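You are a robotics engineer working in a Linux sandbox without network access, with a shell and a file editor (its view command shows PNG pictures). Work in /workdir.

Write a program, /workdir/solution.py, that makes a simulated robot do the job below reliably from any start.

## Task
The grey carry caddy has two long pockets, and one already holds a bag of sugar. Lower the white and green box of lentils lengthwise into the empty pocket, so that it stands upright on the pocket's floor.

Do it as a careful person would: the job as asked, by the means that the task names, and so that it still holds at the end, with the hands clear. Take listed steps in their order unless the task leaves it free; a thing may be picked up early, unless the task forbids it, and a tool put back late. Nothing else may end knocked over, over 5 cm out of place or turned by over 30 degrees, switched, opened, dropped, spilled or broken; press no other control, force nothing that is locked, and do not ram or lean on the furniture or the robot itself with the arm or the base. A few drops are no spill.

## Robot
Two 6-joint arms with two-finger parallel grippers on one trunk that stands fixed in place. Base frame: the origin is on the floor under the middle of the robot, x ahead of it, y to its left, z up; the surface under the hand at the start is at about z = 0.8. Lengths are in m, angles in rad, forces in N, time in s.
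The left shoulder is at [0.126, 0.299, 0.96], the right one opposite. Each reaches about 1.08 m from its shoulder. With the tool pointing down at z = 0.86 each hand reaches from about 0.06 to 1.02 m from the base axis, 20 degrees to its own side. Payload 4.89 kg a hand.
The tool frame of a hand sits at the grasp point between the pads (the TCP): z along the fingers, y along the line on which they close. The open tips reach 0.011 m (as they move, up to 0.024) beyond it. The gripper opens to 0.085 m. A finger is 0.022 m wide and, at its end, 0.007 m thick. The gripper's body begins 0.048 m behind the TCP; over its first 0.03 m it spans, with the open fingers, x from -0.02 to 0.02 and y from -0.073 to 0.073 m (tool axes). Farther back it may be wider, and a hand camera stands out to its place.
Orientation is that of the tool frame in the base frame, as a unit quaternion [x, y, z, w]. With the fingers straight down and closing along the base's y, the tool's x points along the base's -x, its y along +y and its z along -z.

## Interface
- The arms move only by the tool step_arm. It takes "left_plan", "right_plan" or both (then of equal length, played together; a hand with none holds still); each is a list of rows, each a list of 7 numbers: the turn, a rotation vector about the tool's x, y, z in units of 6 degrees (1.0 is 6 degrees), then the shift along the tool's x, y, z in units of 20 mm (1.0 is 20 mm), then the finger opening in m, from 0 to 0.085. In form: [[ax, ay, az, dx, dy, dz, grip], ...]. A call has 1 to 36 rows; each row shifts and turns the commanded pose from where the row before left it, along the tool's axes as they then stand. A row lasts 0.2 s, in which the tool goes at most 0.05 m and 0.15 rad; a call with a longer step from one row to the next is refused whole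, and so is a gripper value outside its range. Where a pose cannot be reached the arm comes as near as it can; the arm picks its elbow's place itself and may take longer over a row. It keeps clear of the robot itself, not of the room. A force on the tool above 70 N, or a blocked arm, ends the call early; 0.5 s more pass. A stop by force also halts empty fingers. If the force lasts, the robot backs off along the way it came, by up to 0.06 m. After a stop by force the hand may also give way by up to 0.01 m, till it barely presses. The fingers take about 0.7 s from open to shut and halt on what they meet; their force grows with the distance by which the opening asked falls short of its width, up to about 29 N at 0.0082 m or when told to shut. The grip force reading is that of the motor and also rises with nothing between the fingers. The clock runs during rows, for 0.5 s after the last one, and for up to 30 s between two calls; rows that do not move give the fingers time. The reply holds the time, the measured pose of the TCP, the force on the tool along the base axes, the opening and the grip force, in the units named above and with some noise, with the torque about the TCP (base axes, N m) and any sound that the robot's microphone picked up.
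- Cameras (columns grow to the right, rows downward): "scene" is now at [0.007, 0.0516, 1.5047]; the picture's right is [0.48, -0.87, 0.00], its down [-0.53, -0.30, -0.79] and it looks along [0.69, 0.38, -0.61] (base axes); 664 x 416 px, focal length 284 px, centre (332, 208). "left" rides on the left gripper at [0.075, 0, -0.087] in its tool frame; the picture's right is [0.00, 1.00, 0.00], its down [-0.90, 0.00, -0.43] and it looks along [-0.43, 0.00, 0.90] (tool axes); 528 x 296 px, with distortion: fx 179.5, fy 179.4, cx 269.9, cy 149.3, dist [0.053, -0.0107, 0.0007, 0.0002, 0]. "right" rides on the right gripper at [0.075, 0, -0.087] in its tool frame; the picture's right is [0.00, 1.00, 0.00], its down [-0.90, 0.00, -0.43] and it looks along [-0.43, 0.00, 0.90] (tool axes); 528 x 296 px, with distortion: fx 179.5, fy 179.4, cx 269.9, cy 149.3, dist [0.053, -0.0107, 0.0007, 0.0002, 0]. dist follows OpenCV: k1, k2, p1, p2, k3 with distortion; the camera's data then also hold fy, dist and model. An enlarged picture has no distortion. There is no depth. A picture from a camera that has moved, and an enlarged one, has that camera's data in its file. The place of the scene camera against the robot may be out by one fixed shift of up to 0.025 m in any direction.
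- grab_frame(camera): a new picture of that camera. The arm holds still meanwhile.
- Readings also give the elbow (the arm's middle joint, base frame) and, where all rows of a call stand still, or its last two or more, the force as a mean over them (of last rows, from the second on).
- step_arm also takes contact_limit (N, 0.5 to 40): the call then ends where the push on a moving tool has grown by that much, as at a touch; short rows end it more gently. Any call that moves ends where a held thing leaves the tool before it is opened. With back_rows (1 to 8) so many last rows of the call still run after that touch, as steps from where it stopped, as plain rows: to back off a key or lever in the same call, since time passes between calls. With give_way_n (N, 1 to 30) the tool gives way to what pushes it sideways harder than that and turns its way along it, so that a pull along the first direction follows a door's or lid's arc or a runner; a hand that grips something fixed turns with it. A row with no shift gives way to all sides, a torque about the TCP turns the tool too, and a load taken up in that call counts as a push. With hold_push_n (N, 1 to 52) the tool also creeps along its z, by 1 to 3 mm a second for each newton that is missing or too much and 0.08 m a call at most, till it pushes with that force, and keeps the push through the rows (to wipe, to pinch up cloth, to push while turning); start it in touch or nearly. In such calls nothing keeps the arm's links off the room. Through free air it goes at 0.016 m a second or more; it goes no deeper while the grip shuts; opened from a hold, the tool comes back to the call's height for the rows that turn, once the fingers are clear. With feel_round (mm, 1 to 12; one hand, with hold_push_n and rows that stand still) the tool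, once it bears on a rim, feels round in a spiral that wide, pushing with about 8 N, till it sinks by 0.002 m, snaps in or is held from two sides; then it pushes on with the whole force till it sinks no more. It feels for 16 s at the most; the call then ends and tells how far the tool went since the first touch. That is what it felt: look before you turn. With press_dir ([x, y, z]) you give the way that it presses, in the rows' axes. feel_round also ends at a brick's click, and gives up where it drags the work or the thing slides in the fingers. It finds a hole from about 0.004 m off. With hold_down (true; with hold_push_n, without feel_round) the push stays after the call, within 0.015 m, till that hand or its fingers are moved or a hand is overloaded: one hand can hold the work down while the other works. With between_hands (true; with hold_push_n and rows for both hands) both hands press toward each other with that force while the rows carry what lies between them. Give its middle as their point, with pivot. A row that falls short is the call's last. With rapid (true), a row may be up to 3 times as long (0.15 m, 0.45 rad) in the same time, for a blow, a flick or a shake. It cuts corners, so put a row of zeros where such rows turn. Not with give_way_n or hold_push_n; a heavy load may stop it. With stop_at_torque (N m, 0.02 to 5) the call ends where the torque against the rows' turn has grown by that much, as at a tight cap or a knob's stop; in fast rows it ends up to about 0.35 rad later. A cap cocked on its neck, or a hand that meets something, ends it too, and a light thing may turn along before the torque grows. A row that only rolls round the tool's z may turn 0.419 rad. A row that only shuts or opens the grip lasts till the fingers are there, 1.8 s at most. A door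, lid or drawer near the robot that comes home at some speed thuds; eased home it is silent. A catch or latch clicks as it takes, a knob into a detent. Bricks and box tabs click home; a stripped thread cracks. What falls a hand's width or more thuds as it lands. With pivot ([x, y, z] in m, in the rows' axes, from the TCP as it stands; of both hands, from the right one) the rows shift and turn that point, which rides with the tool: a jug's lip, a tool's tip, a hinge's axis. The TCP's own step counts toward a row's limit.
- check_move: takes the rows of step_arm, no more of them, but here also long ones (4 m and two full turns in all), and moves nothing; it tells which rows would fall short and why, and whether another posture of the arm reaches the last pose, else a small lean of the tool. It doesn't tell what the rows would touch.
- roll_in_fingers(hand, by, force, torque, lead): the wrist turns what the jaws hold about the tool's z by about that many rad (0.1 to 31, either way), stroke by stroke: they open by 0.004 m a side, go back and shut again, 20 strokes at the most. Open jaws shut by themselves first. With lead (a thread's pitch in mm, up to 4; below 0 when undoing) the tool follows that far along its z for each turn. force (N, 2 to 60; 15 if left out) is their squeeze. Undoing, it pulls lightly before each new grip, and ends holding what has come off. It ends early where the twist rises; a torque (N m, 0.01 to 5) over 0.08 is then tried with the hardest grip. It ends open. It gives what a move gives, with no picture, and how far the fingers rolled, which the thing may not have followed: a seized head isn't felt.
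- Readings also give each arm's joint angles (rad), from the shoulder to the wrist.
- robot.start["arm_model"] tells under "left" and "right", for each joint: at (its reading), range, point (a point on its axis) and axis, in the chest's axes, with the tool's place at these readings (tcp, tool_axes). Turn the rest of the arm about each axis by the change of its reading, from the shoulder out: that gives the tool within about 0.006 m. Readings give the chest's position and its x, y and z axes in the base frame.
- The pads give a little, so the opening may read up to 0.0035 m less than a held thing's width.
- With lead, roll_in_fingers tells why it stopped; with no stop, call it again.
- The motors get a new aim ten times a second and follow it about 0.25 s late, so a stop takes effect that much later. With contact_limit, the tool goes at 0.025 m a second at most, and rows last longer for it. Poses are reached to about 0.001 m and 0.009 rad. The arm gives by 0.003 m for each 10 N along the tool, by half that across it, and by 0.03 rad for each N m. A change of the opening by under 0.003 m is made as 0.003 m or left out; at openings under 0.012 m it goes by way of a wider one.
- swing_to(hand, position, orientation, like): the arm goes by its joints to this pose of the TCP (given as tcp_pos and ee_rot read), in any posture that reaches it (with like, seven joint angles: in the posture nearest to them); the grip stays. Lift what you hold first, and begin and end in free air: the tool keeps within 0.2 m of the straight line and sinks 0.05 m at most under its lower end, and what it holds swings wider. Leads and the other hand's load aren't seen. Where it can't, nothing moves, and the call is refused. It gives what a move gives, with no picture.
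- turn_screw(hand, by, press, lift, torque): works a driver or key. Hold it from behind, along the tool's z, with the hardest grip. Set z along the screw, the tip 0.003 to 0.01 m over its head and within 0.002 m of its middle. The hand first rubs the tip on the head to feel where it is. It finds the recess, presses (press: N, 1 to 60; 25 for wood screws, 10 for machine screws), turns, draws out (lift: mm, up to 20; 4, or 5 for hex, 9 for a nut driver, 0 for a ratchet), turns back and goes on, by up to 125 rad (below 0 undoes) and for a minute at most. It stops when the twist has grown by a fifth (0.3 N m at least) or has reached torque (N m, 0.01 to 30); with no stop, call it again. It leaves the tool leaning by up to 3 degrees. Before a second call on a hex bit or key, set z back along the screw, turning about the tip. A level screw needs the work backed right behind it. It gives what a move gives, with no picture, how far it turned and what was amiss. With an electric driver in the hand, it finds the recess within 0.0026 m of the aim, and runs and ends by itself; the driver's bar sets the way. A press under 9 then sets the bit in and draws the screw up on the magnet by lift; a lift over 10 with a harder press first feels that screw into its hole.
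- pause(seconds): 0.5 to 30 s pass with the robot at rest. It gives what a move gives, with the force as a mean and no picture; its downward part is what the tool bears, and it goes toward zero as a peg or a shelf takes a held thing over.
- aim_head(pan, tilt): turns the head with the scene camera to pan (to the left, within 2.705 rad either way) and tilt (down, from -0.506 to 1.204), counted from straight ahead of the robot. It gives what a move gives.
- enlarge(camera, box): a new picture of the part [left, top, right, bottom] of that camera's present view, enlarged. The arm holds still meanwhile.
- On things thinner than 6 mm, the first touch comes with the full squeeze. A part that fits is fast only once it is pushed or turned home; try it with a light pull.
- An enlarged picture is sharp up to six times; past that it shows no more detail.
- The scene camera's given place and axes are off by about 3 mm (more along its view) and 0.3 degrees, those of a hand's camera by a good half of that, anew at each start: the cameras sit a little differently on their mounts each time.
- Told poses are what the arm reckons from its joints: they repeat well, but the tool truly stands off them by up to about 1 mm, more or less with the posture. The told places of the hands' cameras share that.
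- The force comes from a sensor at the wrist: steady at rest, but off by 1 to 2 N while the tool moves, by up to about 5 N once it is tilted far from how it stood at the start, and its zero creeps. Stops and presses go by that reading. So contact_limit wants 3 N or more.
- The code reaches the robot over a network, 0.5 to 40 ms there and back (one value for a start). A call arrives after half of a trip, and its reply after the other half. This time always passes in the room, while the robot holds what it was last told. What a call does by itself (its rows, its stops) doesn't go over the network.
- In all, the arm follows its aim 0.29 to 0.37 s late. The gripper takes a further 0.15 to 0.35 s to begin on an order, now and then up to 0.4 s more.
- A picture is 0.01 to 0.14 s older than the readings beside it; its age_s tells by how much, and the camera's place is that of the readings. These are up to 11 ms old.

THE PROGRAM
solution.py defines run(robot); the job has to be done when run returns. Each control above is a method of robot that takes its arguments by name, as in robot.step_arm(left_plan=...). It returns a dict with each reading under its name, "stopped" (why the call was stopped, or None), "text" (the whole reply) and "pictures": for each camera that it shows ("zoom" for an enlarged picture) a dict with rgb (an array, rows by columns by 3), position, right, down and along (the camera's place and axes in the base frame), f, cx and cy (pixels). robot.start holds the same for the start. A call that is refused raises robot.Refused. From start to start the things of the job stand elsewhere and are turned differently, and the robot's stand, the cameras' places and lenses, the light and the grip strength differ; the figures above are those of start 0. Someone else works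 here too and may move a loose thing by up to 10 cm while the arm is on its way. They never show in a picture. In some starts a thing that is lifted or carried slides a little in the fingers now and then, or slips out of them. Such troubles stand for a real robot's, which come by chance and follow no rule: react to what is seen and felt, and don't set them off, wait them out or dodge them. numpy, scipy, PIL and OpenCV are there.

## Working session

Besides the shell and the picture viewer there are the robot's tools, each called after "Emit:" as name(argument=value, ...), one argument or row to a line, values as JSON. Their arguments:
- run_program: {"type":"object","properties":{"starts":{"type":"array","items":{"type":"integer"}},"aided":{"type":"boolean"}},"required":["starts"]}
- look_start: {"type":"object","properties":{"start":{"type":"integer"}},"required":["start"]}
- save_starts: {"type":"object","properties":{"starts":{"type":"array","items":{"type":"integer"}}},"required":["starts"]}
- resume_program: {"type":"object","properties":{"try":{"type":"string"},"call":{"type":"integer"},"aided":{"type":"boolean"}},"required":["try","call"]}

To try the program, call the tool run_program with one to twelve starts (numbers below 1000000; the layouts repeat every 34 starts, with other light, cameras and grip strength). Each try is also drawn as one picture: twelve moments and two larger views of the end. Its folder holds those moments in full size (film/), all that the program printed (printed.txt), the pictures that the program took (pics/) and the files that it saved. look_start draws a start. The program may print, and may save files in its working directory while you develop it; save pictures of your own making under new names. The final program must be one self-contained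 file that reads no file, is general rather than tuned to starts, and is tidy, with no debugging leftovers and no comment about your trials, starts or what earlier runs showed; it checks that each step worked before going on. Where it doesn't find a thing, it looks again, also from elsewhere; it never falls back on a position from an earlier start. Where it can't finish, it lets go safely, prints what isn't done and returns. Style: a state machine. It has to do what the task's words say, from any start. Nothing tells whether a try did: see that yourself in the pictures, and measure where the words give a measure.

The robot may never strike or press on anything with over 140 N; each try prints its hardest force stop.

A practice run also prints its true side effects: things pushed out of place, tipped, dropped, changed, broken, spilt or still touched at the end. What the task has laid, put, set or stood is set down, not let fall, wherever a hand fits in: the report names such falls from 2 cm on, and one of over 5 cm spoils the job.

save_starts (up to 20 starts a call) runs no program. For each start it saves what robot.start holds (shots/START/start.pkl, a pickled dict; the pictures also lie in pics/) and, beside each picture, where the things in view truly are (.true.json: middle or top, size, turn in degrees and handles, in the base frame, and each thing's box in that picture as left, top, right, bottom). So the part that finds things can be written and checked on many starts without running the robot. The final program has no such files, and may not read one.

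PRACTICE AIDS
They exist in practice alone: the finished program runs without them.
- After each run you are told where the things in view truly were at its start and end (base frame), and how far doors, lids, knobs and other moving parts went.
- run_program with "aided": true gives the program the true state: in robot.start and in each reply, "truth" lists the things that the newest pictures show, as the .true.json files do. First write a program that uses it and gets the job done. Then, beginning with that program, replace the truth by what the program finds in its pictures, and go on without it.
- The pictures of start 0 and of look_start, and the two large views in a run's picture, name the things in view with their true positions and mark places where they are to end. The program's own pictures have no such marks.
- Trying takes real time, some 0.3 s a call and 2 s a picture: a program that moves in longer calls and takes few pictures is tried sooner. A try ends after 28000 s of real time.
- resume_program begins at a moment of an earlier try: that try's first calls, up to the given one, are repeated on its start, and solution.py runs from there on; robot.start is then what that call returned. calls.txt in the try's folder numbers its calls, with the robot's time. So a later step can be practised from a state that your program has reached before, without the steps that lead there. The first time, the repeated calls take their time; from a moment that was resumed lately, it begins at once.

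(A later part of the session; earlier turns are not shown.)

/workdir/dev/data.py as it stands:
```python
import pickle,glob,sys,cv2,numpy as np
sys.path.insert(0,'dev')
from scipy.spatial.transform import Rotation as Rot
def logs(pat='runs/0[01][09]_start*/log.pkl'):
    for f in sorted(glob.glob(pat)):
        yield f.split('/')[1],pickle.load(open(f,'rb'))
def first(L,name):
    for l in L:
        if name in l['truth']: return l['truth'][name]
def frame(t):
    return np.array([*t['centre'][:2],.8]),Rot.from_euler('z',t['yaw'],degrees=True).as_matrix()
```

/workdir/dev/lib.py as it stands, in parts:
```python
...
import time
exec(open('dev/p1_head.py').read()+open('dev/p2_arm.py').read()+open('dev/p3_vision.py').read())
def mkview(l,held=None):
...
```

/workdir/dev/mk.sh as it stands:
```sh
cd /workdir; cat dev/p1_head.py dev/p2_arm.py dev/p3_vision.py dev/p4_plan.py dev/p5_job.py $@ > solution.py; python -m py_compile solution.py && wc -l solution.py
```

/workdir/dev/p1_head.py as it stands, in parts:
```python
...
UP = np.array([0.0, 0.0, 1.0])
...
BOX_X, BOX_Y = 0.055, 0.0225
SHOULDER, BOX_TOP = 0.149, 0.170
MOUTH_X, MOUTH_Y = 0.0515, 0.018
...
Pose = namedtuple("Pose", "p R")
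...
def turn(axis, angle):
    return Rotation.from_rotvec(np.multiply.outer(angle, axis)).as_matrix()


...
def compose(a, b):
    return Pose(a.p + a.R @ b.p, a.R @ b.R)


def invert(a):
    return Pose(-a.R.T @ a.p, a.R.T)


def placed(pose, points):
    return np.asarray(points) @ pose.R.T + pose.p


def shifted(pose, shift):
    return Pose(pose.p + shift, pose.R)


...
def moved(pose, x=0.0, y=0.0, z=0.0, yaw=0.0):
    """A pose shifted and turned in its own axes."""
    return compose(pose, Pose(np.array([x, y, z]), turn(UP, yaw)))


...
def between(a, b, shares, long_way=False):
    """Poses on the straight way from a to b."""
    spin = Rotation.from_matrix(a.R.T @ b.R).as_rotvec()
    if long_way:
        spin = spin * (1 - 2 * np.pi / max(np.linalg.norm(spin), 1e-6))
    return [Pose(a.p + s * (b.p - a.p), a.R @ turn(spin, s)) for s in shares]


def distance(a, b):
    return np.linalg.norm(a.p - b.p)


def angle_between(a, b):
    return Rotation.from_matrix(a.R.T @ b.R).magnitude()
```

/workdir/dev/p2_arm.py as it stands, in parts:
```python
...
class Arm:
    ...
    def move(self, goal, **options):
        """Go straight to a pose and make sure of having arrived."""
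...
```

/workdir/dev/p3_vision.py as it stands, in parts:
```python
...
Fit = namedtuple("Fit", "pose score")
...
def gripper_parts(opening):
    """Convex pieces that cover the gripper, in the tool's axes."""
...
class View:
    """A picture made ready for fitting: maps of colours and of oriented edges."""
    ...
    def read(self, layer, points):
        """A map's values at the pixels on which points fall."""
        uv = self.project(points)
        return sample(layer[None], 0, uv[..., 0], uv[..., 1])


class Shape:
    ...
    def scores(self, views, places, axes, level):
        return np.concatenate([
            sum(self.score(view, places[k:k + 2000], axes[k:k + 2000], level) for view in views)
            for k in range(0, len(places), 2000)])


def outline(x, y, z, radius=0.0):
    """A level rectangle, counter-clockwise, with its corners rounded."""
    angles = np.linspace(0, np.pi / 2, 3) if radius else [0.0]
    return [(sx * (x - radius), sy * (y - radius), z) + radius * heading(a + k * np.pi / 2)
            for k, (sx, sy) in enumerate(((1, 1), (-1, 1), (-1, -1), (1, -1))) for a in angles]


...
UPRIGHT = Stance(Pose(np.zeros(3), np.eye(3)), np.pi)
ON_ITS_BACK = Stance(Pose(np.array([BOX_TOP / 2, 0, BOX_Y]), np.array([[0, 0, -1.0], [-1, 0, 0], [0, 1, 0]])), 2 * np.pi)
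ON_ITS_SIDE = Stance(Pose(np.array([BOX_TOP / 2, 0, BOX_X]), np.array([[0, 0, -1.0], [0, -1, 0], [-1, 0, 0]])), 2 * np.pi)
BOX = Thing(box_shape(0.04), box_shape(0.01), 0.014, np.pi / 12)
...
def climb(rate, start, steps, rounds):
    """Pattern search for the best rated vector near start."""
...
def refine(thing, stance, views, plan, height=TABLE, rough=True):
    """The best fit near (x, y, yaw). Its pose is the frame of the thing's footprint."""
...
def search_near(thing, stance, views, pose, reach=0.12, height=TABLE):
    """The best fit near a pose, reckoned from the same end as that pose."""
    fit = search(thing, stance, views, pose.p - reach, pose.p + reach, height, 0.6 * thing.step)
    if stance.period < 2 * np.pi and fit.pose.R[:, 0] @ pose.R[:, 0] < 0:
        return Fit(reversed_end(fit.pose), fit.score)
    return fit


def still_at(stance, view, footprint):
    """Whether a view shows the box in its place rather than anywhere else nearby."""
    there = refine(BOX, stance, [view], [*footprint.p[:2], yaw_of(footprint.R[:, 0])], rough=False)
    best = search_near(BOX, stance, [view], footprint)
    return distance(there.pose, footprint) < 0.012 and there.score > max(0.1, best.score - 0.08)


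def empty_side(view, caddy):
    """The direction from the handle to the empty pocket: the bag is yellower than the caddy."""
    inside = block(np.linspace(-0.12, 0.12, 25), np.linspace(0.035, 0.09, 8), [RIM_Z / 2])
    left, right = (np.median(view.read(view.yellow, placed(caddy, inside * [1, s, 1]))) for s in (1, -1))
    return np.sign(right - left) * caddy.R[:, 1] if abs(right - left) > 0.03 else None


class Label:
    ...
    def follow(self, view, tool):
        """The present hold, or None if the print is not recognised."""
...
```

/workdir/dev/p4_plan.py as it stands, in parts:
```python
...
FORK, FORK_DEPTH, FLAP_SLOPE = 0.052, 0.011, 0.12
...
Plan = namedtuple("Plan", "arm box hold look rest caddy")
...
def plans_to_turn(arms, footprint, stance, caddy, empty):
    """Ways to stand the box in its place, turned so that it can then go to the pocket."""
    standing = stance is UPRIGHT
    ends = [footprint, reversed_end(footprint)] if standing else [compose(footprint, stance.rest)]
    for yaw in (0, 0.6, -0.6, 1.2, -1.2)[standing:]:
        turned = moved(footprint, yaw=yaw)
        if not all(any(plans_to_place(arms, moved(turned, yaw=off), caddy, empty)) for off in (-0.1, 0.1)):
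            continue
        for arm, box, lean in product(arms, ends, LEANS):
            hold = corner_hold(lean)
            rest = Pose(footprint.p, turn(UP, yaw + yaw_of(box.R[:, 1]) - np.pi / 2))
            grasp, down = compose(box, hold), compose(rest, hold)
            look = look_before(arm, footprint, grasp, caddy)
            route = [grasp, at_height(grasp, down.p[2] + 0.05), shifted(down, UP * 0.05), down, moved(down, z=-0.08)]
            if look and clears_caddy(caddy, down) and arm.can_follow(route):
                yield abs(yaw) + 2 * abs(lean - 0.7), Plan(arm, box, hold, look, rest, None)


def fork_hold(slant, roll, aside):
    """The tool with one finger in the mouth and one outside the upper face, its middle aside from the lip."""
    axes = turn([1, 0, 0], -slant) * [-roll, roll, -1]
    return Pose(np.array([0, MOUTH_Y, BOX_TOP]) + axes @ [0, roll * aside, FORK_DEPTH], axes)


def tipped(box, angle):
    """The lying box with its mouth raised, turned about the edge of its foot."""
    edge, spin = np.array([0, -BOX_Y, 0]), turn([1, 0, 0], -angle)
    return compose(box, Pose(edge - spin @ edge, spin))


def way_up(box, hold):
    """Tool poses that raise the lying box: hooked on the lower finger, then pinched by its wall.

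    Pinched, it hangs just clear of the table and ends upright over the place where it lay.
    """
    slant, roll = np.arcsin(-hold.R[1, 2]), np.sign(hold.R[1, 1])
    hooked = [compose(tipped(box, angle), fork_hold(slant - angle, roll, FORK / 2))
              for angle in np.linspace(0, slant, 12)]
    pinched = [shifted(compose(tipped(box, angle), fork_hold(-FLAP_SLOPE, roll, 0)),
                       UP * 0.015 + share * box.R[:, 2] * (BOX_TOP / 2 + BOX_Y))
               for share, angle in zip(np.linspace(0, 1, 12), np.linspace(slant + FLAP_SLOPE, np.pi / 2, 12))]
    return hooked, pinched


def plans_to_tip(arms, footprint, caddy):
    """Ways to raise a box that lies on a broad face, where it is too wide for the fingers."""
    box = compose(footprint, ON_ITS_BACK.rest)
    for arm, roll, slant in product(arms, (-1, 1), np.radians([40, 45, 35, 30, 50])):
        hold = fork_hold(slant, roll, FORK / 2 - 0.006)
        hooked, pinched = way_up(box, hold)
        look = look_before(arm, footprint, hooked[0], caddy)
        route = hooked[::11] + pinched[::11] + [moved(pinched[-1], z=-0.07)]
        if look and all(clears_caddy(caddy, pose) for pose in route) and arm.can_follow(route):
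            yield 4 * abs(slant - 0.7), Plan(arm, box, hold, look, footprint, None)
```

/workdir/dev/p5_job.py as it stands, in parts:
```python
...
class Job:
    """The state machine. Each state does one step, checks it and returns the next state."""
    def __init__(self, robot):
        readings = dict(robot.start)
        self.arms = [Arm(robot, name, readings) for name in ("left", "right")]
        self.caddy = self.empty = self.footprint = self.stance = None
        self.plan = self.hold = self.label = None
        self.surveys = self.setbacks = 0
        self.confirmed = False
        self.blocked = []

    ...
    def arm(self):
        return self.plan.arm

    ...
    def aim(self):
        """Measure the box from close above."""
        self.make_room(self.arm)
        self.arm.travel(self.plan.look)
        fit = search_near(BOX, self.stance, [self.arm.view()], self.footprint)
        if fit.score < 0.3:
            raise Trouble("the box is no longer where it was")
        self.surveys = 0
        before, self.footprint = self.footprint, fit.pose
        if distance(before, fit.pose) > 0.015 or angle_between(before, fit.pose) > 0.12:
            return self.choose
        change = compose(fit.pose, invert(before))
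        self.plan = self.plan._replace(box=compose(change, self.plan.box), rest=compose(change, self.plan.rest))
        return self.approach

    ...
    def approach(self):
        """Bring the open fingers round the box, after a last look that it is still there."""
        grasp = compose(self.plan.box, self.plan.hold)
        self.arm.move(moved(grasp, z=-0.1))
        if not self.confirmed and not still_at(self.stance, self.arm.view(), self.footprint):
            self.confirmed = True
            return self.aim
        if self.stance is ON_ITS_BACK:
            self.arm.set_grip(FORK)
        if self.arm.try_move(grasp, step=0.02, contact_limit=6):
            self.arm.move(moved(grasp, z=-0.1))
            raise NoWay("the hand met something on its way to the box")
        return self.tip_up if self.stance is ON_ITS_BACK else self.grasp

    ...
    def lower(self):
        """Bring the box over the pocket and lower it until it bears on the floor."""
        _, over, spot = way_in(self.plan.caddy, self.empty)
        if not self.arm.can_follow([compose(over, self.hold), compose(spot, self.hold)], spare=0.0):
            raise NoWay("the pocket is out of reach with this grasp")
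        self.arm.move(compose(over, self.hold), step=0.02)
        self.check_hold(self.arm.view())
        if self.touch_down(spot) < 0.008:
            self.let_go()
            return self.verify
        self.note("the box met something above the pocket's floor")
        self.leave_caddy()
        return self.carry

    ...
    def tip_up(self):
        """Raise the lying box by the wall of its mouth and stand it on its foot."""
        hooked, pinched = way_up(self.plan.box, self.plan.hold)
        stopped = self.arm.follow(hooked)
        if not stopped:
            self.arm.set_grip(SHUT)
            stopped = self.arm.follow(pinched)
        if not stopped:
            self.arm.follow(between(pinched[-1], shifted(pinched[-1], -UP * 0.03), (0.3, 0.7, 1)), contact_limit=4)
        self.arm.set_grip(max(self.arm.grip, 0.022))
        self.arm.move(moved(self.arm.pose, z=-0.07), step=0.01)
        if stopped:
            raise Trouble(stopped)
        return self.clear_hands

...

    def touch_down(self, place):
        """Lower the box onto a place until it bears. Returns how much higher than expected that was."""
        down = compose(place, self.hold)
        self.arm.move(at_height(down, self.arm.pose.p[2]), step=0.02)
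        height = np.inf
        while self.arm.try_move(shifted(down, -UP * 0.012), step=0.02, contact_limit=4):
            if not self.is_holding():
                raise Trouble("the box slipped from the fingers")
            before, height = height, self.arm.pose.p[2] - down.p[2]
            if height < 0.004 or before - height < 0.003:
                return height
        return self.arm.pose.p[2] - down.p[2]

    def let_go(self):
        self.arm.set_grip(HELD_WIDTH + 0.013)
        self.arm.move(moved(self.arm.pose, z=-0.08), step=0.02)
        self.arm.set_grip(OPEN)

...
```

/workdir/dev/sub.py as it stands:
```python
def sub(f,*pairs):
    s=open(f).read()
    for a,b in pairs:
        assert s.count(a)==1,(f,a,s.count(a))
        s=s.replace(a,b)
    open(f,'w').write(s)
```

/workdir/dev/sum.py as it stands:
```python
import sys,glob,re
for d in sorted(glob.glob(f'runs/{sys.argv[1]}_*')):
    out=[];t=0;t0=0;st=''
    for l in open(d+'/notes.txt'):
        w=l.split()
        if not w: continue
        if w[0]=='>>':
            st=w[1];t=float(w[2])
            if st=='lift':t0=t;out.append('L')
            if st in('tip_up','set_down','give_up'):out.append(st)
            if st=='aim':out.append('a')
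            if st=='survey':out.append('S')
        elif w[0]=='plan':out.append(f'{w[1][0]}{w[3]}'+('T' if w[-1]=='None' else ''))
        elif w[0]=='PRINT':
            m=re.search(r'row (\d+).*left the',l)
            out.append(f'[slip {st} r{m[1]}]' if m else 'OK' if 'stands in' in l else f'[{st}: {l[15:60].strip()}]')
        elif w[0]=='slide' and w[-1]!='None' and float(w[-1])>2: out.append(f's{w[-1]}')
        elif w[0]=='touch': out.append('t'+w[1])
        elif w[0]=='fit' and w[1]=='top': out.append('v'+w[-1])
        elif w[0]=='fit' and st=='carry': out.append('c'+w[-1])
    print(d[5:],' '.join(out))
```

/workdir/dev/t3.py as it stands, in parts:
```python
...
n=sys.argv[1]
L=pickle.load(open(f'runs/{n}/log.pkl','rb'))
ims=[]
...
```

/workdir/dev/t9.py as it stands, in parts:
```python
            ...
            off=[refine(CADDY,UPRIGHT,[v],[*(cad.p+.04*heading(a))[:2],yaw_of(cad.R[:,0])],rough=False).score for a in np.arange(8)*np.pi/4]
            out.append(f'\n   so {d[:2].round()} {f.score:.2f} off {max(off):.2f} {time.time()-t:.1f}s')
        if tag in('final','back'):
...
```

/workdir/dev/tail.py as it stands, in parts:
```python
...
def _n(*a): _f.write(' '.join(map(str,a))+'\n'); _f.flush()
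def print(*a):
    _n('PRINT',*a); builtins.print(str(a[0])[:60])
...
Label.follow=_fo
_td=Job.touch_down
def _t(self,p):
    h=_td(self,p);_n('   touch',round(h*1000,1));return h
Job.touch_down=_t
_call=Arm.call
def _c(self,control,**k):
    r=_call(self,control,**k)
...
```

View /workdir/pics/a.png

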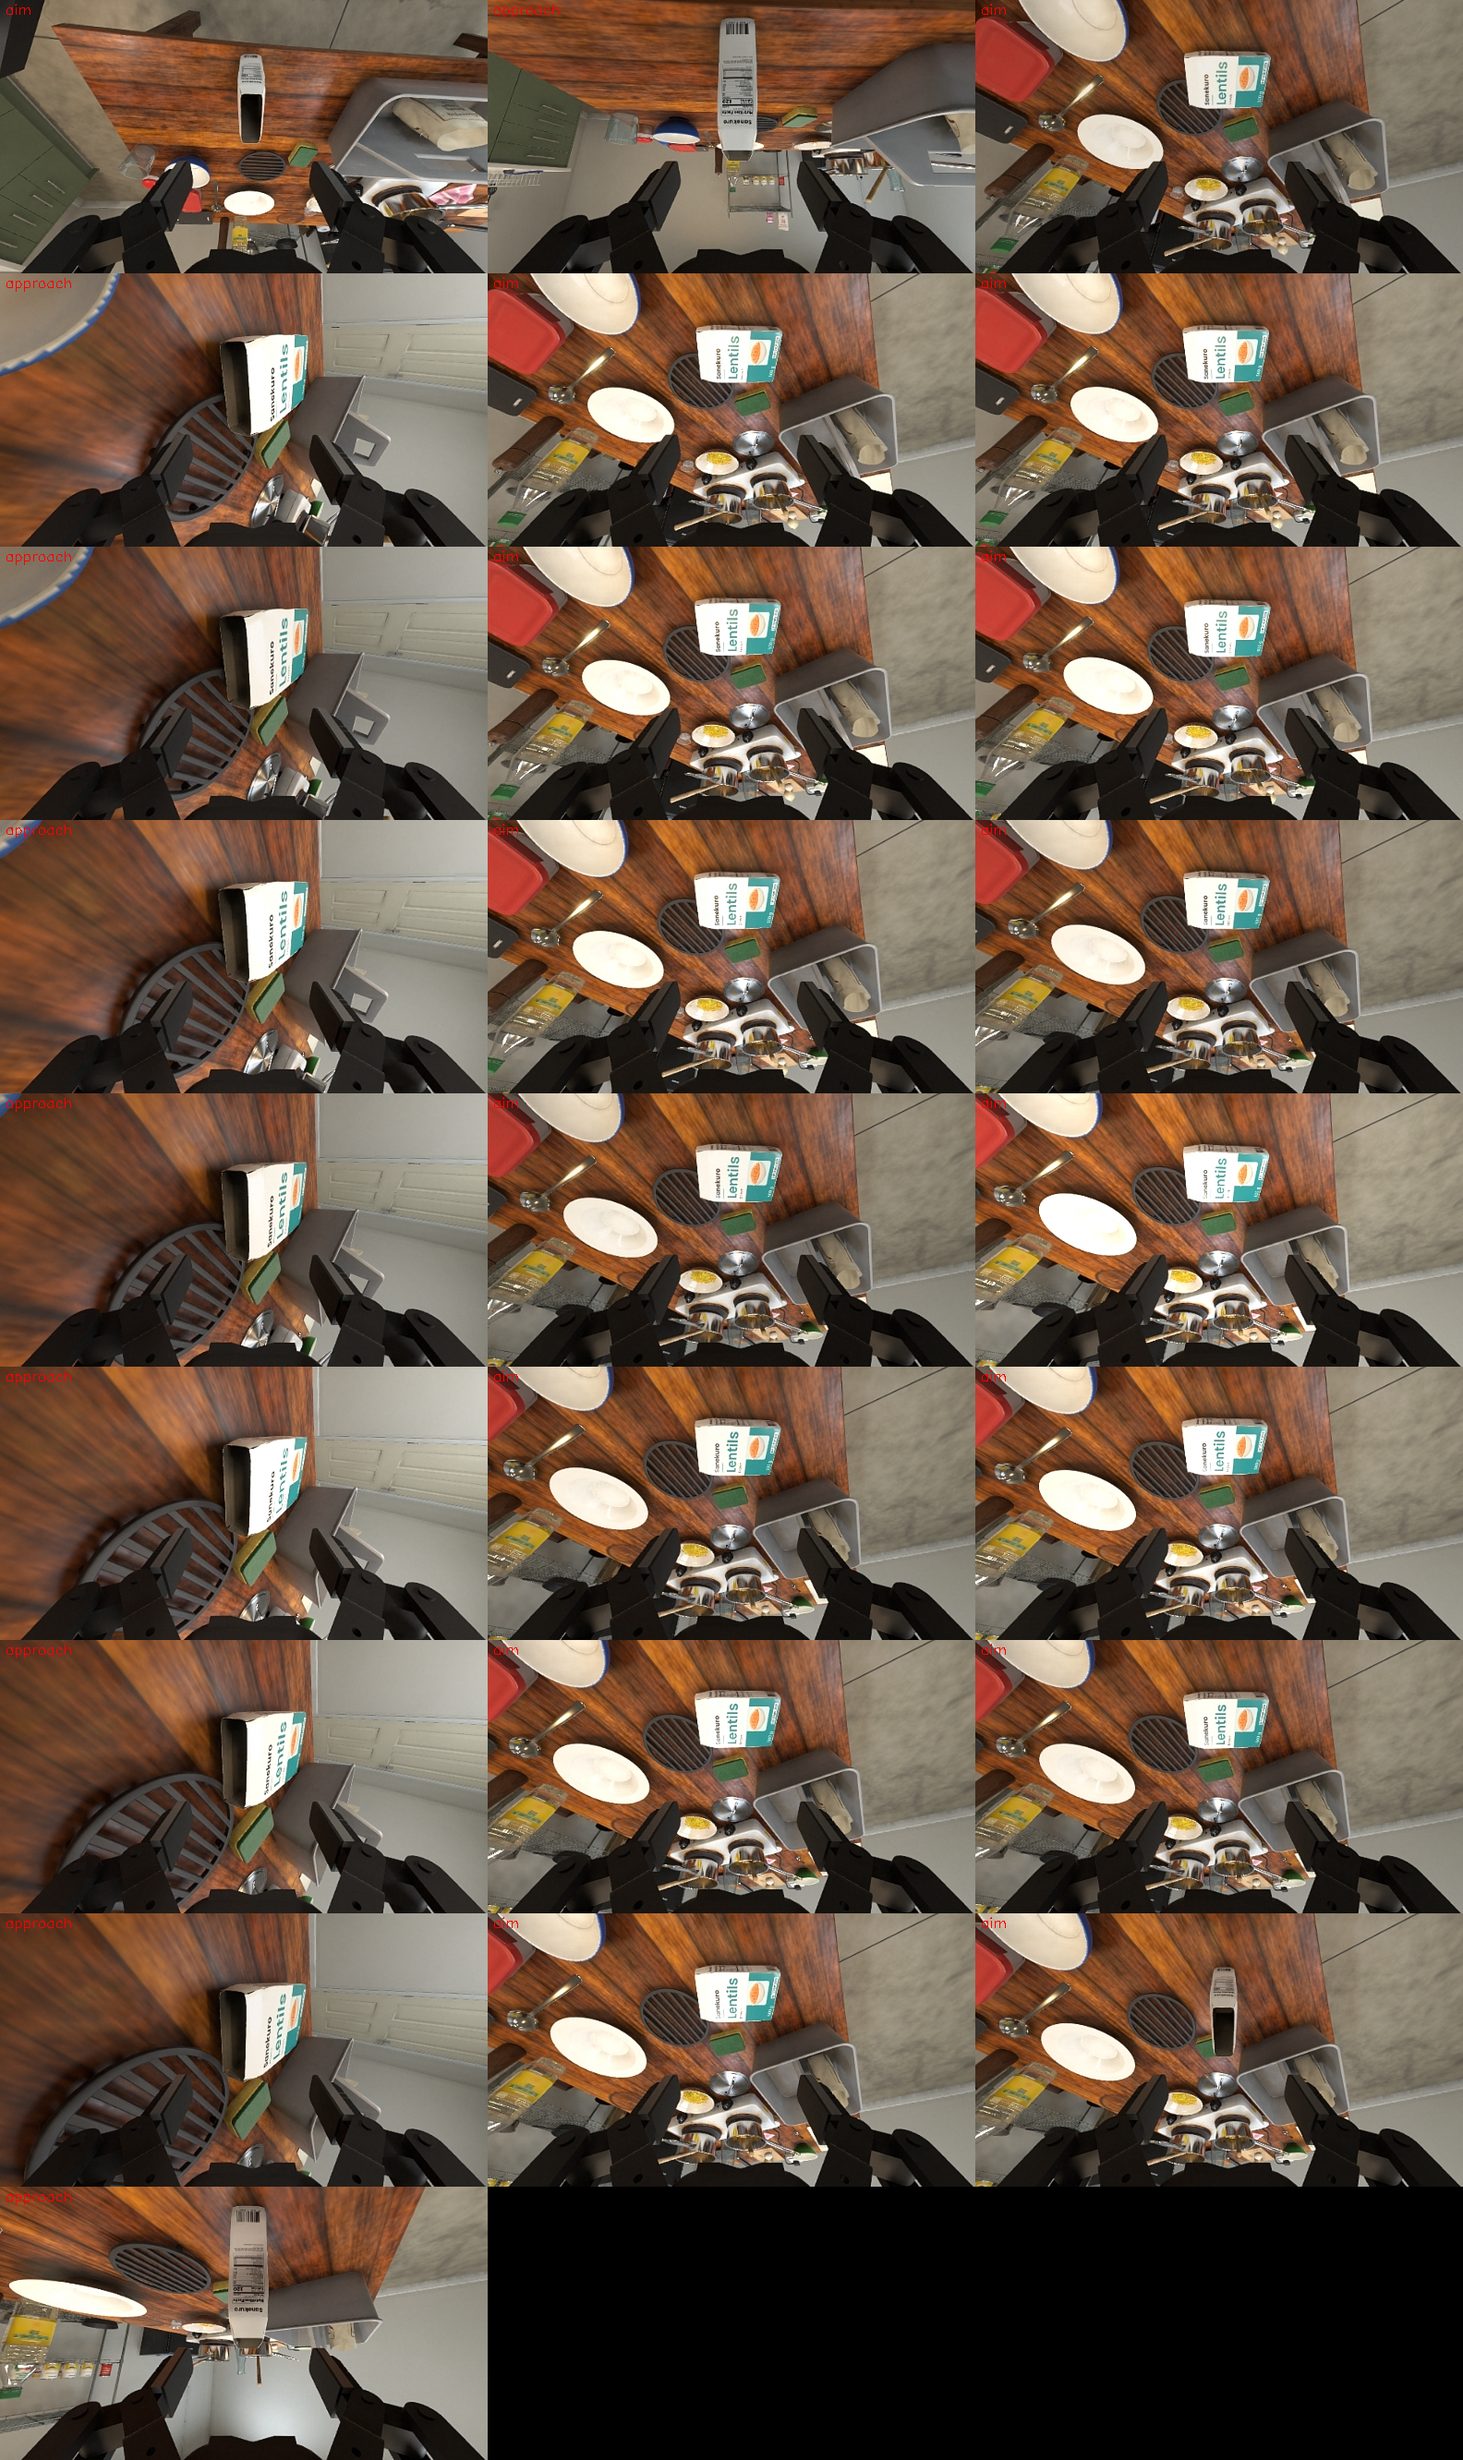

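```bash
cd /workdir && cat dev/lib.py | head -40; cat > dev/t13.py <<'E'
import sys,pickle,glob,time,re
sys.path.insert(0,'dev')
src=''.join(open(f'dev/{p}').read() for p in ('p1_head.py','p2_arm.py','p3_vision.py','p4_plan.py'))
exec(src)
def V(l): 
    tcp=Pose(*l['tcp']);return View(l['pic'],[placed(tcp,p) for p in gripper_parts(l['opening'])])
def settle(views, box):
    middle = np.array([0, 0, BOX_TOP / 2])
    def poses(changes):
        axes = Rotation.from_rotvec(changes[:, 3:]).as_matrix() @ box.R
        return placed(box, middle) + changes[:, :3] - axes @ middle, axes
    change = np.zeros(6)
    for level, step, rounds in ((0, 0.006, 1), (1, 0.003, 1), (2, 0.0015, 2)):
        change, score = climb(lambda changes: BOX.fine.scores(views, *poses(changes), level), change, step * np.repeat([1, 12], 3), rounds)
    places, axes = poses(change[None])
    return Pose(places[0], axes[0]), score, change
for d in sorted(sum([glob.glob(f'runs/{a}*') for a in sys.argv[1:]],[])):
    try: L=pickle.load(open(d+'/log.pkl','rb'))
    except: continue
    notes=open(d+'/notes.txt').read().split('\n')
    aims=[notes[i+1] if 'fit' in notes[i+1] else None for i,l in enumerate(notes) if l.startswith('>> aim')]
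    k=-1
    for i,l in enumerate(L):
        if l['tag']=='aim':
            k+=1
            if i+1<len(L) and L[i+1]['tag']=='approach' and aims[k]:
                w=aims[k].split();st={'U':UPRIGHT,'B':ON_ITS_BACK,'S':ON_ITS_SIDE}[w[2]];x,y,z,yaw=eval(w[3])
                vs=[V(l),V(L[i+1])]
                flat=refine(BOX,st,vs,[x,y,np.radians(yaw)])
                t=time.time();box=compose(flat.pose,st.rest);b,s,c=settle(vs,box)
                lip=placed(b,[0,MOUTH_Y,BOX_TOP])-placed(compose(Pose(np.array([x,y,z]),turn(UP,np.radians(yaw))),st.rest),[0,MOUTH_Y,BOX_TOP])
                print(d[5:],w[2],f'flat {flat.score:.2f} free {s:.2f} gain {s-flat.score:.2f}',(c[:3]*1000).round(),np.degrees(c[3:]).round(),'lip',(lip*1000).round(),f'{time.time()-t:.1f}s')
E
python dev/t13.py 016 015_start57 014
```

```text
from data import *
import time
exec(open('dev/p1_head.py').read()+open('dev/p2_arm.py').read()+open('dev/p3_vision.py').read())
def mkview(l,held=None):
    tcp=Pose(*l['tcp'])
    return View(l['pic'],[p@tcp.R.T+tcp.p for p in gripper_parts(l['opening'])]+([] if held is None else [held]))
def err(fit,t,period=np.pi,dy=0):
    return np.round([*(fit.pose.p[:2]-t['centre'][:2])*1000,np.degrees(wrap(yaw_of(fit.pose.R[:,0])-np.radians(t['yaw']+dy),period))],1).tolist()
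def overlay(l,v,items,S=1):
    pic=l['pic'];im=pic['rgb'][:,:,::-1].copy()
    if 'dist' in pic: im=cv2.undistort(im,np.array([[v.f,0,v.cx],[0,v.f,v.cy],[0,0,1]]),np.array(pic['dist']))
    im[v.seen==0]=im[v.seen==0]//2+np.array([60,0,60],np.uint8)
    im=cv2.resize(im,None,fx=S,fy=S,interpolation=cv2.INTER_CUBIC)
    for shape,pose in items:
        Ln=shape.lines;eye=pose.R.T@(v.origin-pose.p)
        a=((eye-Ln[:,:3])*Ln[:,6:9]).sum(1)>0;b=((eye-Ln[:,:3])*Ln[:,9:12]).sum(1)>0
        w=(a^b)+(a&b)*Ln[:,12]
        for p in (v.project(Ln[w>0,:3]@pose.R.T+pose.p)+.5)*S-.5:
            if np.abs(p).max()<5000: cv2.circle(im,tuple(np.round(p*4).astype(int)),3,(0,255,0),-1,cv2.LINE_AA,2)
    return im
015_start57 B flat 1.21 free 1.31 gain 0.10 [0. 1. 2.] [ 0.  2. -1.] lip [2. 1. 1.] 0.1s
015_start57 U flat 1.21 free 1.25 gain 0.04 [ 0. -1. -1.] [ 1.  1. -1.] lip [ 3. -1. -1.] 0.1s
015_start57 U flat 1.21 free 1.24 gain 0.04 [-1. -1.  0.] [ 0.  1. -1.] lip [5. 1. 0.] 0.1s
016_start136 U flat 0.94 free 1.01 gain 0.07 [ 0. -1.  2.] [-1.  1.  0.] lip [0. 1. 2.] 0.1s
016_start137 U flat 0.58 free 0.61 gain 0.03 [-1. -1.  2.] [-1.  0.  0.] lip [ 0. -0.  1.] 0.1s
016_start138 U flat 0.63 free 0.68 gain 0.05 [ 0. -2.  2.] [-1.  0.  0.] lip [-0. -1.  2.] 0.1s
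016_start139 U flat 0.65 free 0.73 gain 0.08 [-2. -2.  1.] [-1.  1.  1.] lip [-0. -0.  1.] 0.2s
016_start140 U flat 0.58 free 0.61 gain 0.03 [-2. -1. -1.] [ 0.  1. -1.] lip [ 0. -1. -1.] 0.1s
016_start141 U flat 0.73 free 0.77 gain 0.04 [-1.  0. -1.] [-1.  0.  1.] lip [-1.  1. -1.] 0.1s
016_start141 U flat 0.74 free 0.78 gain 0.03 [ 0.  0. -1.] [-1.  0.  0.] lip [-0.  1. -1.] 0.1s
016_start142 U flat 0.73 free 0.77 gain 0.04 [ 0. -1.  1.] [-1.  0. -1.] lip [-1. -1.  1.] 0.1s
016_start143 U flat 1.17 free 1.24 gain 0.06 [ 0.  1. -1.] [1. 1. 1.] lip [-0. -0. -1.] 0.1s
016_start143 B flat 0.64 free 1.24 gain 0.60 [ -6. -10.  14.] [-3. -6. -6.] lip [-16.   3.  20.] 0.2s
016_start143 B flat 0.67 free 1.23 gain 0.56 [ -6. -11.  14.] [-3. -5. -6.] lip [-16.   2.  20.] 0.2s
016_start143 B flat 0.66 free 1.24 gain 0.58 [-6. -9. 14.] [-2. -6. -6.] lip [-17.   2.  18.] 0.2s
016_start143 B flat 0.65 free 1.26 gain 0.62 [-3. -1. 14.] [-4. -4. -1.] lip [-7.  4. 20.] 0.2s
016_start143 B flat 0.73 free 1.24 gain 0.51 [-1. -7. 13.] [-6. -1.  0.] lip [-5.  4. 21.] 0.2s
016_start143 B flat 0.85 free 1.27 gain 0.42 [ 0. -5. 10.] [-4. -1.  0.] lip [-7.  3. 17.] 0.2s
016_start143 B flat 0.84 free 1.28 gain 0.44 [-1. -5. 10.] [-4. -1.  0.] lip [-7.  3. 17.] 0.2s
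016_start143 U flat 0.83 free 0.87 gain 0.03 [-1.  0. -1.] [0. 1. 0.] lip [ 1. -0. -1.] 0.1s
016_start144 U flat 1.16 free 1.26 gain 0.10 [-1.  1.  2.] [1. 1. 0.] lip [-0.  0.  2.] 0.1s
016_start145 U flat 0.93 free 0.93 gain 0.01 [-1.  0.  0.] [-1.  0.  1.] lip [-1.  1. -0.] 0.1s
016_start145 U flat 0.74 free 0.75 gain 0.01 [-1. -1.  1.] [0. 0. 0.] lip [0. 0. 1.] 0.2s
016_start147 U flat 1.16 free 1.23 gain 0.07 [-4. -1.  2.] [ 1.  0. -4.] lip [-4. -2.  2.] 0.2s
016_start147 U flat 0.80 free 0.89 gain 0.09 [ 5. -2.  3.] [-1.  0. -4.] lip [ 4. -0.  3.] 0.2s
016_start147 U flat 1.15 free 1.22 gain 0.07 [-2. -1.  2.] [ 1.  0. -3.] lip [-3. -3.  2.] 0.2s
```

```bash
cd /workdir && python - <<'E'
import sys; sys.path.insert(0,'dev')
from sub import sub
sub('dev/p3_vision.py',("""def empty_side(view, caddy):
""","""def as_it_rests(views, box):
    \"\"\"The box's pose, corrected if it rests on something other than the bare table.\"\"\"
    middle = UP * BOX_TOP / 2

    def poses(changes):
        axes = Rotation.from_rotvec(changes[:, 3:]).as_matrix() @ box.R
        return placed(box, middle) + changes[:, :3] - axes @ middle, axes

    def best(free):
        change, sizes = np.zeros(6), np.array([1, 1, free, 12 * free, 12 * free, 12])
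        for level, step, rounds in ((0, 0.006, 1), (1, 0.003, 1), (2, 0.0015, 2)):
            change, score = climb(lambda changes: BOX.fine.scores(views, *poses(changes), level),
                                  change, step * sizes, rounds)
        places, axes = poses(change[None])
        return Fit(Pose(places[0], axes[0]), score)

    flat, propped = best(False), best(True)
    return propped.pose if propped.score > flat.score + 0.2 else box


def empty_side(view, caddy):
"""))
sub('dev/p4_plan.py',("def way_up(box, hold):","def way_up(box, hold, rest):"),
("Pinched, it hangs just clear of the table and ends upright over the place where it lay.","Pinched, it hangs just clear of the table and ends upright over its place of rest."),
("""    pinched = [shifted(compose(tipped(box, angle), fork_hold(-FLAP_SLOPE, roll, 0)),
                       UP * 0.015 + share * box.R[:, 2] * (BOX_TOP / 2 + BOX_Y))
               for share, angle in zip(np.linspace(0, 1, 12), np.linspace(slant + FLAP_SLOPE, np.pi / 2, 12))]
""","""    pinched = [shifted(compose(pose, fork_hold(-FLAP_SLOPE, roll, 0)), UP * 0.015)
               for pose in between(tipped(box, slant + FLAP_SLOPE), rest, np.linspace(0, 1, 12))]
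"""),
("""    box = compose(footprint, ON_ITS_BACK.rest)
""","""    box, rest = compose(footprint, ON_ITS_BACK.rest), moved(footprint, yaw=-np.pi / 2)
"""),
("hooked, pinched = way_up(box, hold)","hooked, pinched = way_up(box, hold, rest)"),
("Plan(arm, box, hold, look, footprint, None)","Plan(arm, box, hold, look, rest, None)"))
sub('dev/p5_job.py',
("way_up(self.plan.box, self.plan.hold)","way_up(self.plan.box, self.plan.hold, self.plan.rest)"),
("        self.plan = self.hold = self.label = None","        self.plan = self.sight = self.hold = self.label = None"),
("""        fit = search_near(BOX, self.stance, [self.arm.view()], self.footprint)
""","""        self.sight = self.arm.view()
        fit = search_near(BOX, self.stance, [self.sight], self.footprint)
"""),
("""        grasp = compose(self.plan.box, self.plan.hold)
        self.arm.move(moved(grasp, z=-0.1))
        if not self.confirmed and not still_at(self.stance, self.arm.view(), self.footprint):
            self.confirmed = True
            return self.aim
        if self.stance is ON_ITS_BACK:
""","""        self.arm.move(moved(compose(self.plan.box, self.plan.hold), z=-0.1))
        view = self.arm.view()
        if not self.confirmed and not still_at(self.stance, view, self.footprint):
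            self.confirmed = True
            return self.aim
        self.plan = self.plan._replace(box=as_it_rests([self.sight, view], self.plan.box))
        grasp = compose(self.plan.box, self.plan.hold)
        if distance(self.arm.pose, moved(grasp, z=-0.1)) > 0.003:
            self.arm.move(moved(grasp, z=-0.1))
        if self.stance is ON_ITS_BACK:
"""),
("""        if self.touch_down(spot) < 0.008:
            self.let_go()
""","""        if self.touch_down(spot) < 0.008 or self.foot_height() < spot.p[2] + 0.006:
            self.let_go()
"""),
("""    def touch_down(self, place):
""","""    def foot_height(self):
        \"\"\"The height of the held box's lowest corner, with its hold measured anew.\"\"\"
        self.hold = self.label.follow(self.arm.view(), self.arm.pose) or self.hold
        return placed(compose(self.arm.pose, invert(self.hold)), outline(BOX_X, BOX_Y, 0))[:, 2].min()

    def touch_down(self, place):
"""))
sub('dev/tail.py',("""    h=_td(self,p);_n('   touch',round(h*1000,1));return h
""","""    h=_td(self,p);_n('   touch',round(h*1000,1))
    if h<.008: k=self.hold;_n('   foot',round((self.foot_height()-p.p[2])*1000,1));self.hold=k
    return h
"""),
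("_td=Job.touch_down","""_air=as_it_rests
def as_it_rests(v,b):
    r=_air(v,b)
    if r is not b: _n('   propped',((r.p-b.p)*1000).round(),round(np.degrees(angle_between(r,b))))
    return r
_td=Job.touch_down"""))
sub('dev/sum.py',("        elif w[0]=='touch'","        elif w[0]=='foot': out.append('f'+w[1])\n        elif w[0]=='propped': out.append('PROP'+w[-1])\n        elif w[0]=='touch'"))
E
sh dev/mk.sh dev/tail.py; grep -n "" runs/016_start143/calls.txt | sed -n 18,30p | cut -c1-150
```

```text
1160 solution.py
18:18 35.2 s grab_frame
19:19 39.0 s step_arm
20:20 40.0 s pause
21:21 41.3 s step_arm
22:22 43.2 s step_arm
23:23 46.3 s step_arm
24:24 49.2 s step_arm
25:25 49.2 s grab_frame
26:26 49.2 s grab_frame
27:27 55.8 s step_arm
28:28 58.3 s step_arm
29:29 58.3 s grab_frame
30:30 61.0 s step_arm
```

Emit:
run_program(
  starts=[143,147,57,148],
)

```text
start 143: the program ran to its end; ended at 185 s after 85 calls; force stops 0; side effects: lentil box tipped; lentil box was dropped, not set down; picture: runs/017_start143/film.png
truly, at the start (base frame, m): lentils box middle [0.544, -0.093, 0.885], turned 139.0 degrees; cereal bowl middle [0.643, -0.46, 0.834], turned -135.0 degrees; tumbler middle [0.506, -0.527, 0.846], turned -135.0 degrees; bag of sugar middle [0.871, 0.19, 0.873], turned -135.0 degrees; trivet middle [0.831, -0.279, 0.809], turned -135.0 degrees; carry caddy middle [0.912, 0.148, 0.905], turned -135.0 degrees; cutlery drawer middle [0.715, -0.149, 0.685], slid to 0.0 (shut 0.0, open 0.33); sponge middle [0.863, -0.127, 0.816]
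truly, at the end (base frame, m): lentils box middle [0.438, 0.242, 0.024], turned 92.0 degrees; caddy top [0.954, 0.107, 0.804], turned -135.0 degrees; sponge middle [0.863, -0.127, 0.816]
truly, parts that move: cutlery drawer slides from 0 (shut) to 330 (open) mm: 0 at the start, 0 to 0 on the way, 0 at the end; small plate knob turns from 0 (shut) to -250 (open) degrees: -0 at the start, -0 to -0 on the way, -0 at the end
Setback: the box has slid too far in the fingers.
Setback: stopped in row 17 (right hand): the held thing left
Setback: the box is not seen standing in the pocket.
Setback: the box is not seen standing in the pocket.
Setback: the box is not seen standing in the pocket.
Setback: the box is not seen standing in the pocket.
Setback: the box is not seen standing in the pocket.
Setback: the box is not seen standing in the pocket.
Setback: the box is not seen standing in the pocket.
Setback: the box is not seen standing in the pocket.
Not done: the box of lentils is not standing in the caddy's

start 147: the program ran to its end; ended at 62 s after 31 calls; force stops 0; side effects: none; picture: runs/017_start147/film.png
truly, at the start (base frame, m): lentils box middle [0.667, 0.032, 0.885], turned -57.0 degrees; bag of sugar middle [0.835, 0.225, 0.873], turned -135.0 degrees; carry caddy middle [0.877, 0.184, 0.905], turned -135.0 degrees; trivet middle [0.796, -0.244, 0.809], turned -135.0 degrees; cereal bowl middle [0.608, -0.424, 0.834], turned -135.0 degrees; sponge middle [0.827, -0.092, 0.816]
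truly, at the end (base frame, m): lentils box middle [0.865, 0.076, 0.889], turned 44.0 degrees; sponge middle [0.827, -0.092, 0.816]
truly, parts that move: cutlery drawer slides from 0 (shut) to 330 (open) mm: 0 at the start, 0 to 0 on the way, 0 at the end; small plate knob turns from 0 (shut) to -250 (open) degrees: -0 at the start, -0 to -0 on the way, -0 at the end
The box of lentils stands in the pocket.

start 57: the program ran to its end; ended at 105 s after 51 calls; force stops 0; side effects: none; picture: runs/017_start57/film.png
truly, at the start (base frame, m): lentils box middle [0.444, -0.182, 0.824], turned -46.0 degrees; cereal bowl middle [0.608, -0.424, 0.834], turned -135.0 degrees; tumbler middle [0.47, -0.491, 0.846], turned -135.0 degrees; bag of sugar middle [0.835, 0.225, 0.873], turned -135.0 degrees; kitchen timer dial middle [0.559, -0.587, 0.848], turned to 0.0 degrees (shut 0.0, open 355.0); lid middle [0.728, -0.587, 0.859], turned -45.0 degrees; kitchen timer middle [0.559, -0.587, 0.817], turned -135.0 degrees; carry caddy middle [0.877, 0.184, 0.905], turned -135.0 degrees; food box middle [0.728, -0.587, 0.83], turned -45.0 degrees; trivet middle [0.795, -0.244, 0.809], turned -135.0 degrees; pasta bowl middle [0.94, -0.431, 0.822], turned -135.0 degrees; serving spoon middle [0.841, -0.552, 0.811], turned -45.0 degrees
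truly, at the end (base frame, m): lentils box middle [0.863, 0.071, 0.889], turned 45.0 degrees; sponge middle [0.827, -0.092, 0.816]
truly, parts that move: kitchen timer dial turns from 0 (shut) to 355 (open) degrees: 0 at the start, 0 to 0 on the way, 0 at the end; cutlery drawer slides from 0 (shut) to 330 (open) mm: 0 at the start, 0 to 0 on the way, 0 at the end; small plate knob turns from 0 (shut) to -250 (open) degrees: -0 at the start, -0 to -0 on the way, -0 at the end
The box of lentils stands in the pocket.

start 148: the program ran to its end; ended at 58 s after 32 calls; force stops 0; side effects: none; picture: runs/017_start148/film.png
truly, at the start (base frame, m): lentils box middle [0.711, 0.047, 0.885], turned -1.0 degrees; cereal bowl middle [0.643, -0.389, 0.834], turned -135.0 degrees; tumbler middle [0.506, -0.456, 0.846], turned -135.0 degrees; bag of sugar middle [0.871, 0.261, 0.873], turned -135.0 degrees; trivet middle [0.831, -0.209, 0.809], turned -135.0 degrees
truly, at the end (base frame, m): lentils box middle [0.904, 0.107, 0.889], turned 45.0 degrees; sponge middle [0.863, -0.057, 0.816]
truly, parts that move: cutlery drawer slides from 0 (shut) to 330 (open) mm: 0 at the start, 0 to 0 on the way, 0 at the end; small plate knob turns from 0 (shut) to -250 (open) degrees: -0 at the start, -0 to -0 on the way, -0 at the end
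The box of lentils stands in the pocket.
```

```bash
cd /workdir && python dev/sum.py 017 | cut -c1-300; head -48 runs/017_start143/notes.txt | cut -c1-150
```

```text
017_start143 S r50 a L s3.2 s3.2 c0.38 s9.5 [lower: the box has slid too far in the fingers.] set_down [slip leave_caddy r17] S r50 v0.22 [verify: the box is not seen standing in the pocket.] S r50 v0.23 [verify: the box is not seen standing in the pocket.] S r50 v0.22 [verify: the box is not seen s
017_start147 S l50 a L c0.43 t2.4 s7.7 f3.0 v0.45 OK
017_start148 S l50 a L c0.41 t0.0 s4.6 f1.2 v0.46 OK
017_start57 S l40T a tip_up S l45 a L c0.39 t-0.4 s8.9 f1.9 v0.48 OK
>> survey 0.0 None
   fit caddy U (0.9064,0.1492,0.8000,44.1) 0.78
   fit box U (0.5403,-0.0926,0.8000,-220.8) 0.84
   fit box B (0.6505,-0.5208,0.8000,-112.5) 0.33
   fit box S (0.9421,-0.4627,0.8000,-130.2) 0.17
>> inspect 7.6 None
   fit caddy U (0.9088,0.1477,0.8000,44.8) 0.56
>> choose 18.8 None
   plan right lean 50 (0.5403,-0.0926,0.8000,-40.8) rest (0.5403,-0.0926,0.8000,-40.8) caddy (0.9088,0.1477,0.8000,44.8)
>> aim 18.8 right op 0.0853
   fit box U (0.5430,-0.0913,0.8000,-222.2) 0.58
>> approach 22.4 right op 0.0853
   fit box U (0.5422,-0.0914,0.8000,-222.2) 0.6
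>> grasp 29.9 right op 0.0853
>> lift 32.5 right op 0.0472
   slide [-1.1  0.   1.2] 3.2
>> carry 35.2 right op 0.0472
   slide [-1.1  0.   1.4] 3.2
   fit caddy U (0.9080,0.1459,0.8000,44.7) 0.38
>> lower 39.0 right op 0.0472
   slide [-3.5 -0.   8.8] 9.5
PRINT Setback: the box has slid too far in the fingers.
>> set_down 44.1 right op 0.0472
>> leave_caddy 44.1 right op 0.0472
   stopped stopped in row 17 (right hand): the held thing left the tool; the commanded pose is now the measured one
PRINT Setback: stopped in row 17 (right hand): the held thing left the tool; the commanded pose is now the measured one.
>> clear_hands 54.0 right op 0.0
>> survey 55.9 right op 0.0853
   fit box U (1.0566,-0.0804,0.8000,21.6) 0.05
   fit box B (0.6518,-0.5196,0.8000,-110.7) 0.31
   fit box S (0.9413,-0.4639,0.8000,-130.7) 0.19
>> choose 61.5 right op 0.0853
   plan right lean 50 (0.5430,-0.0913,0.8000,-42.2) rest (0.5430,-0.0913,0.8000,-42.2) caddy (0.9080,0.1459,0.8000,44.7)
>> verify 61.5 right op 0.0853
   fit caddy U (0.9089,0.1472,0.8000,44.8) 0.58
   fit top U (1.0346,-0.0129,0.8040,-246.6) 0.22
PRINT Setback: the box is not seen standing in the pocket.
>> clear_hands 70.8 right op 0.0853
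>> survey 70.8 right op 0.0853
   fit box U (0.9459,-0.4951,0.8000,-225.4) 0.16
   fit box B (0.9781,-0.4548,0.8000,55.3) 0.27
   fit box S (0.9504,-0.4342,0.8000,53.7) 0.29
>> choose 78.2 right op 0.0853
   plan right lean 50 (0.5430,-0.0913,0.8000,-42.2) rest (0.5430,-0.0913,0.8000,-42.2) caddy (0.9080,0.1459,0.8000,44.7)
>> verify 78.2 right op 0.0853
   fit caddy U (0.9088,0.1471,0.8000,44.8) 0.57
   fit top U (1.0355,-0.0129,0.8040,-253.1) 0.23
PRINT Setback: the box is not seen standing in the pocket.
```

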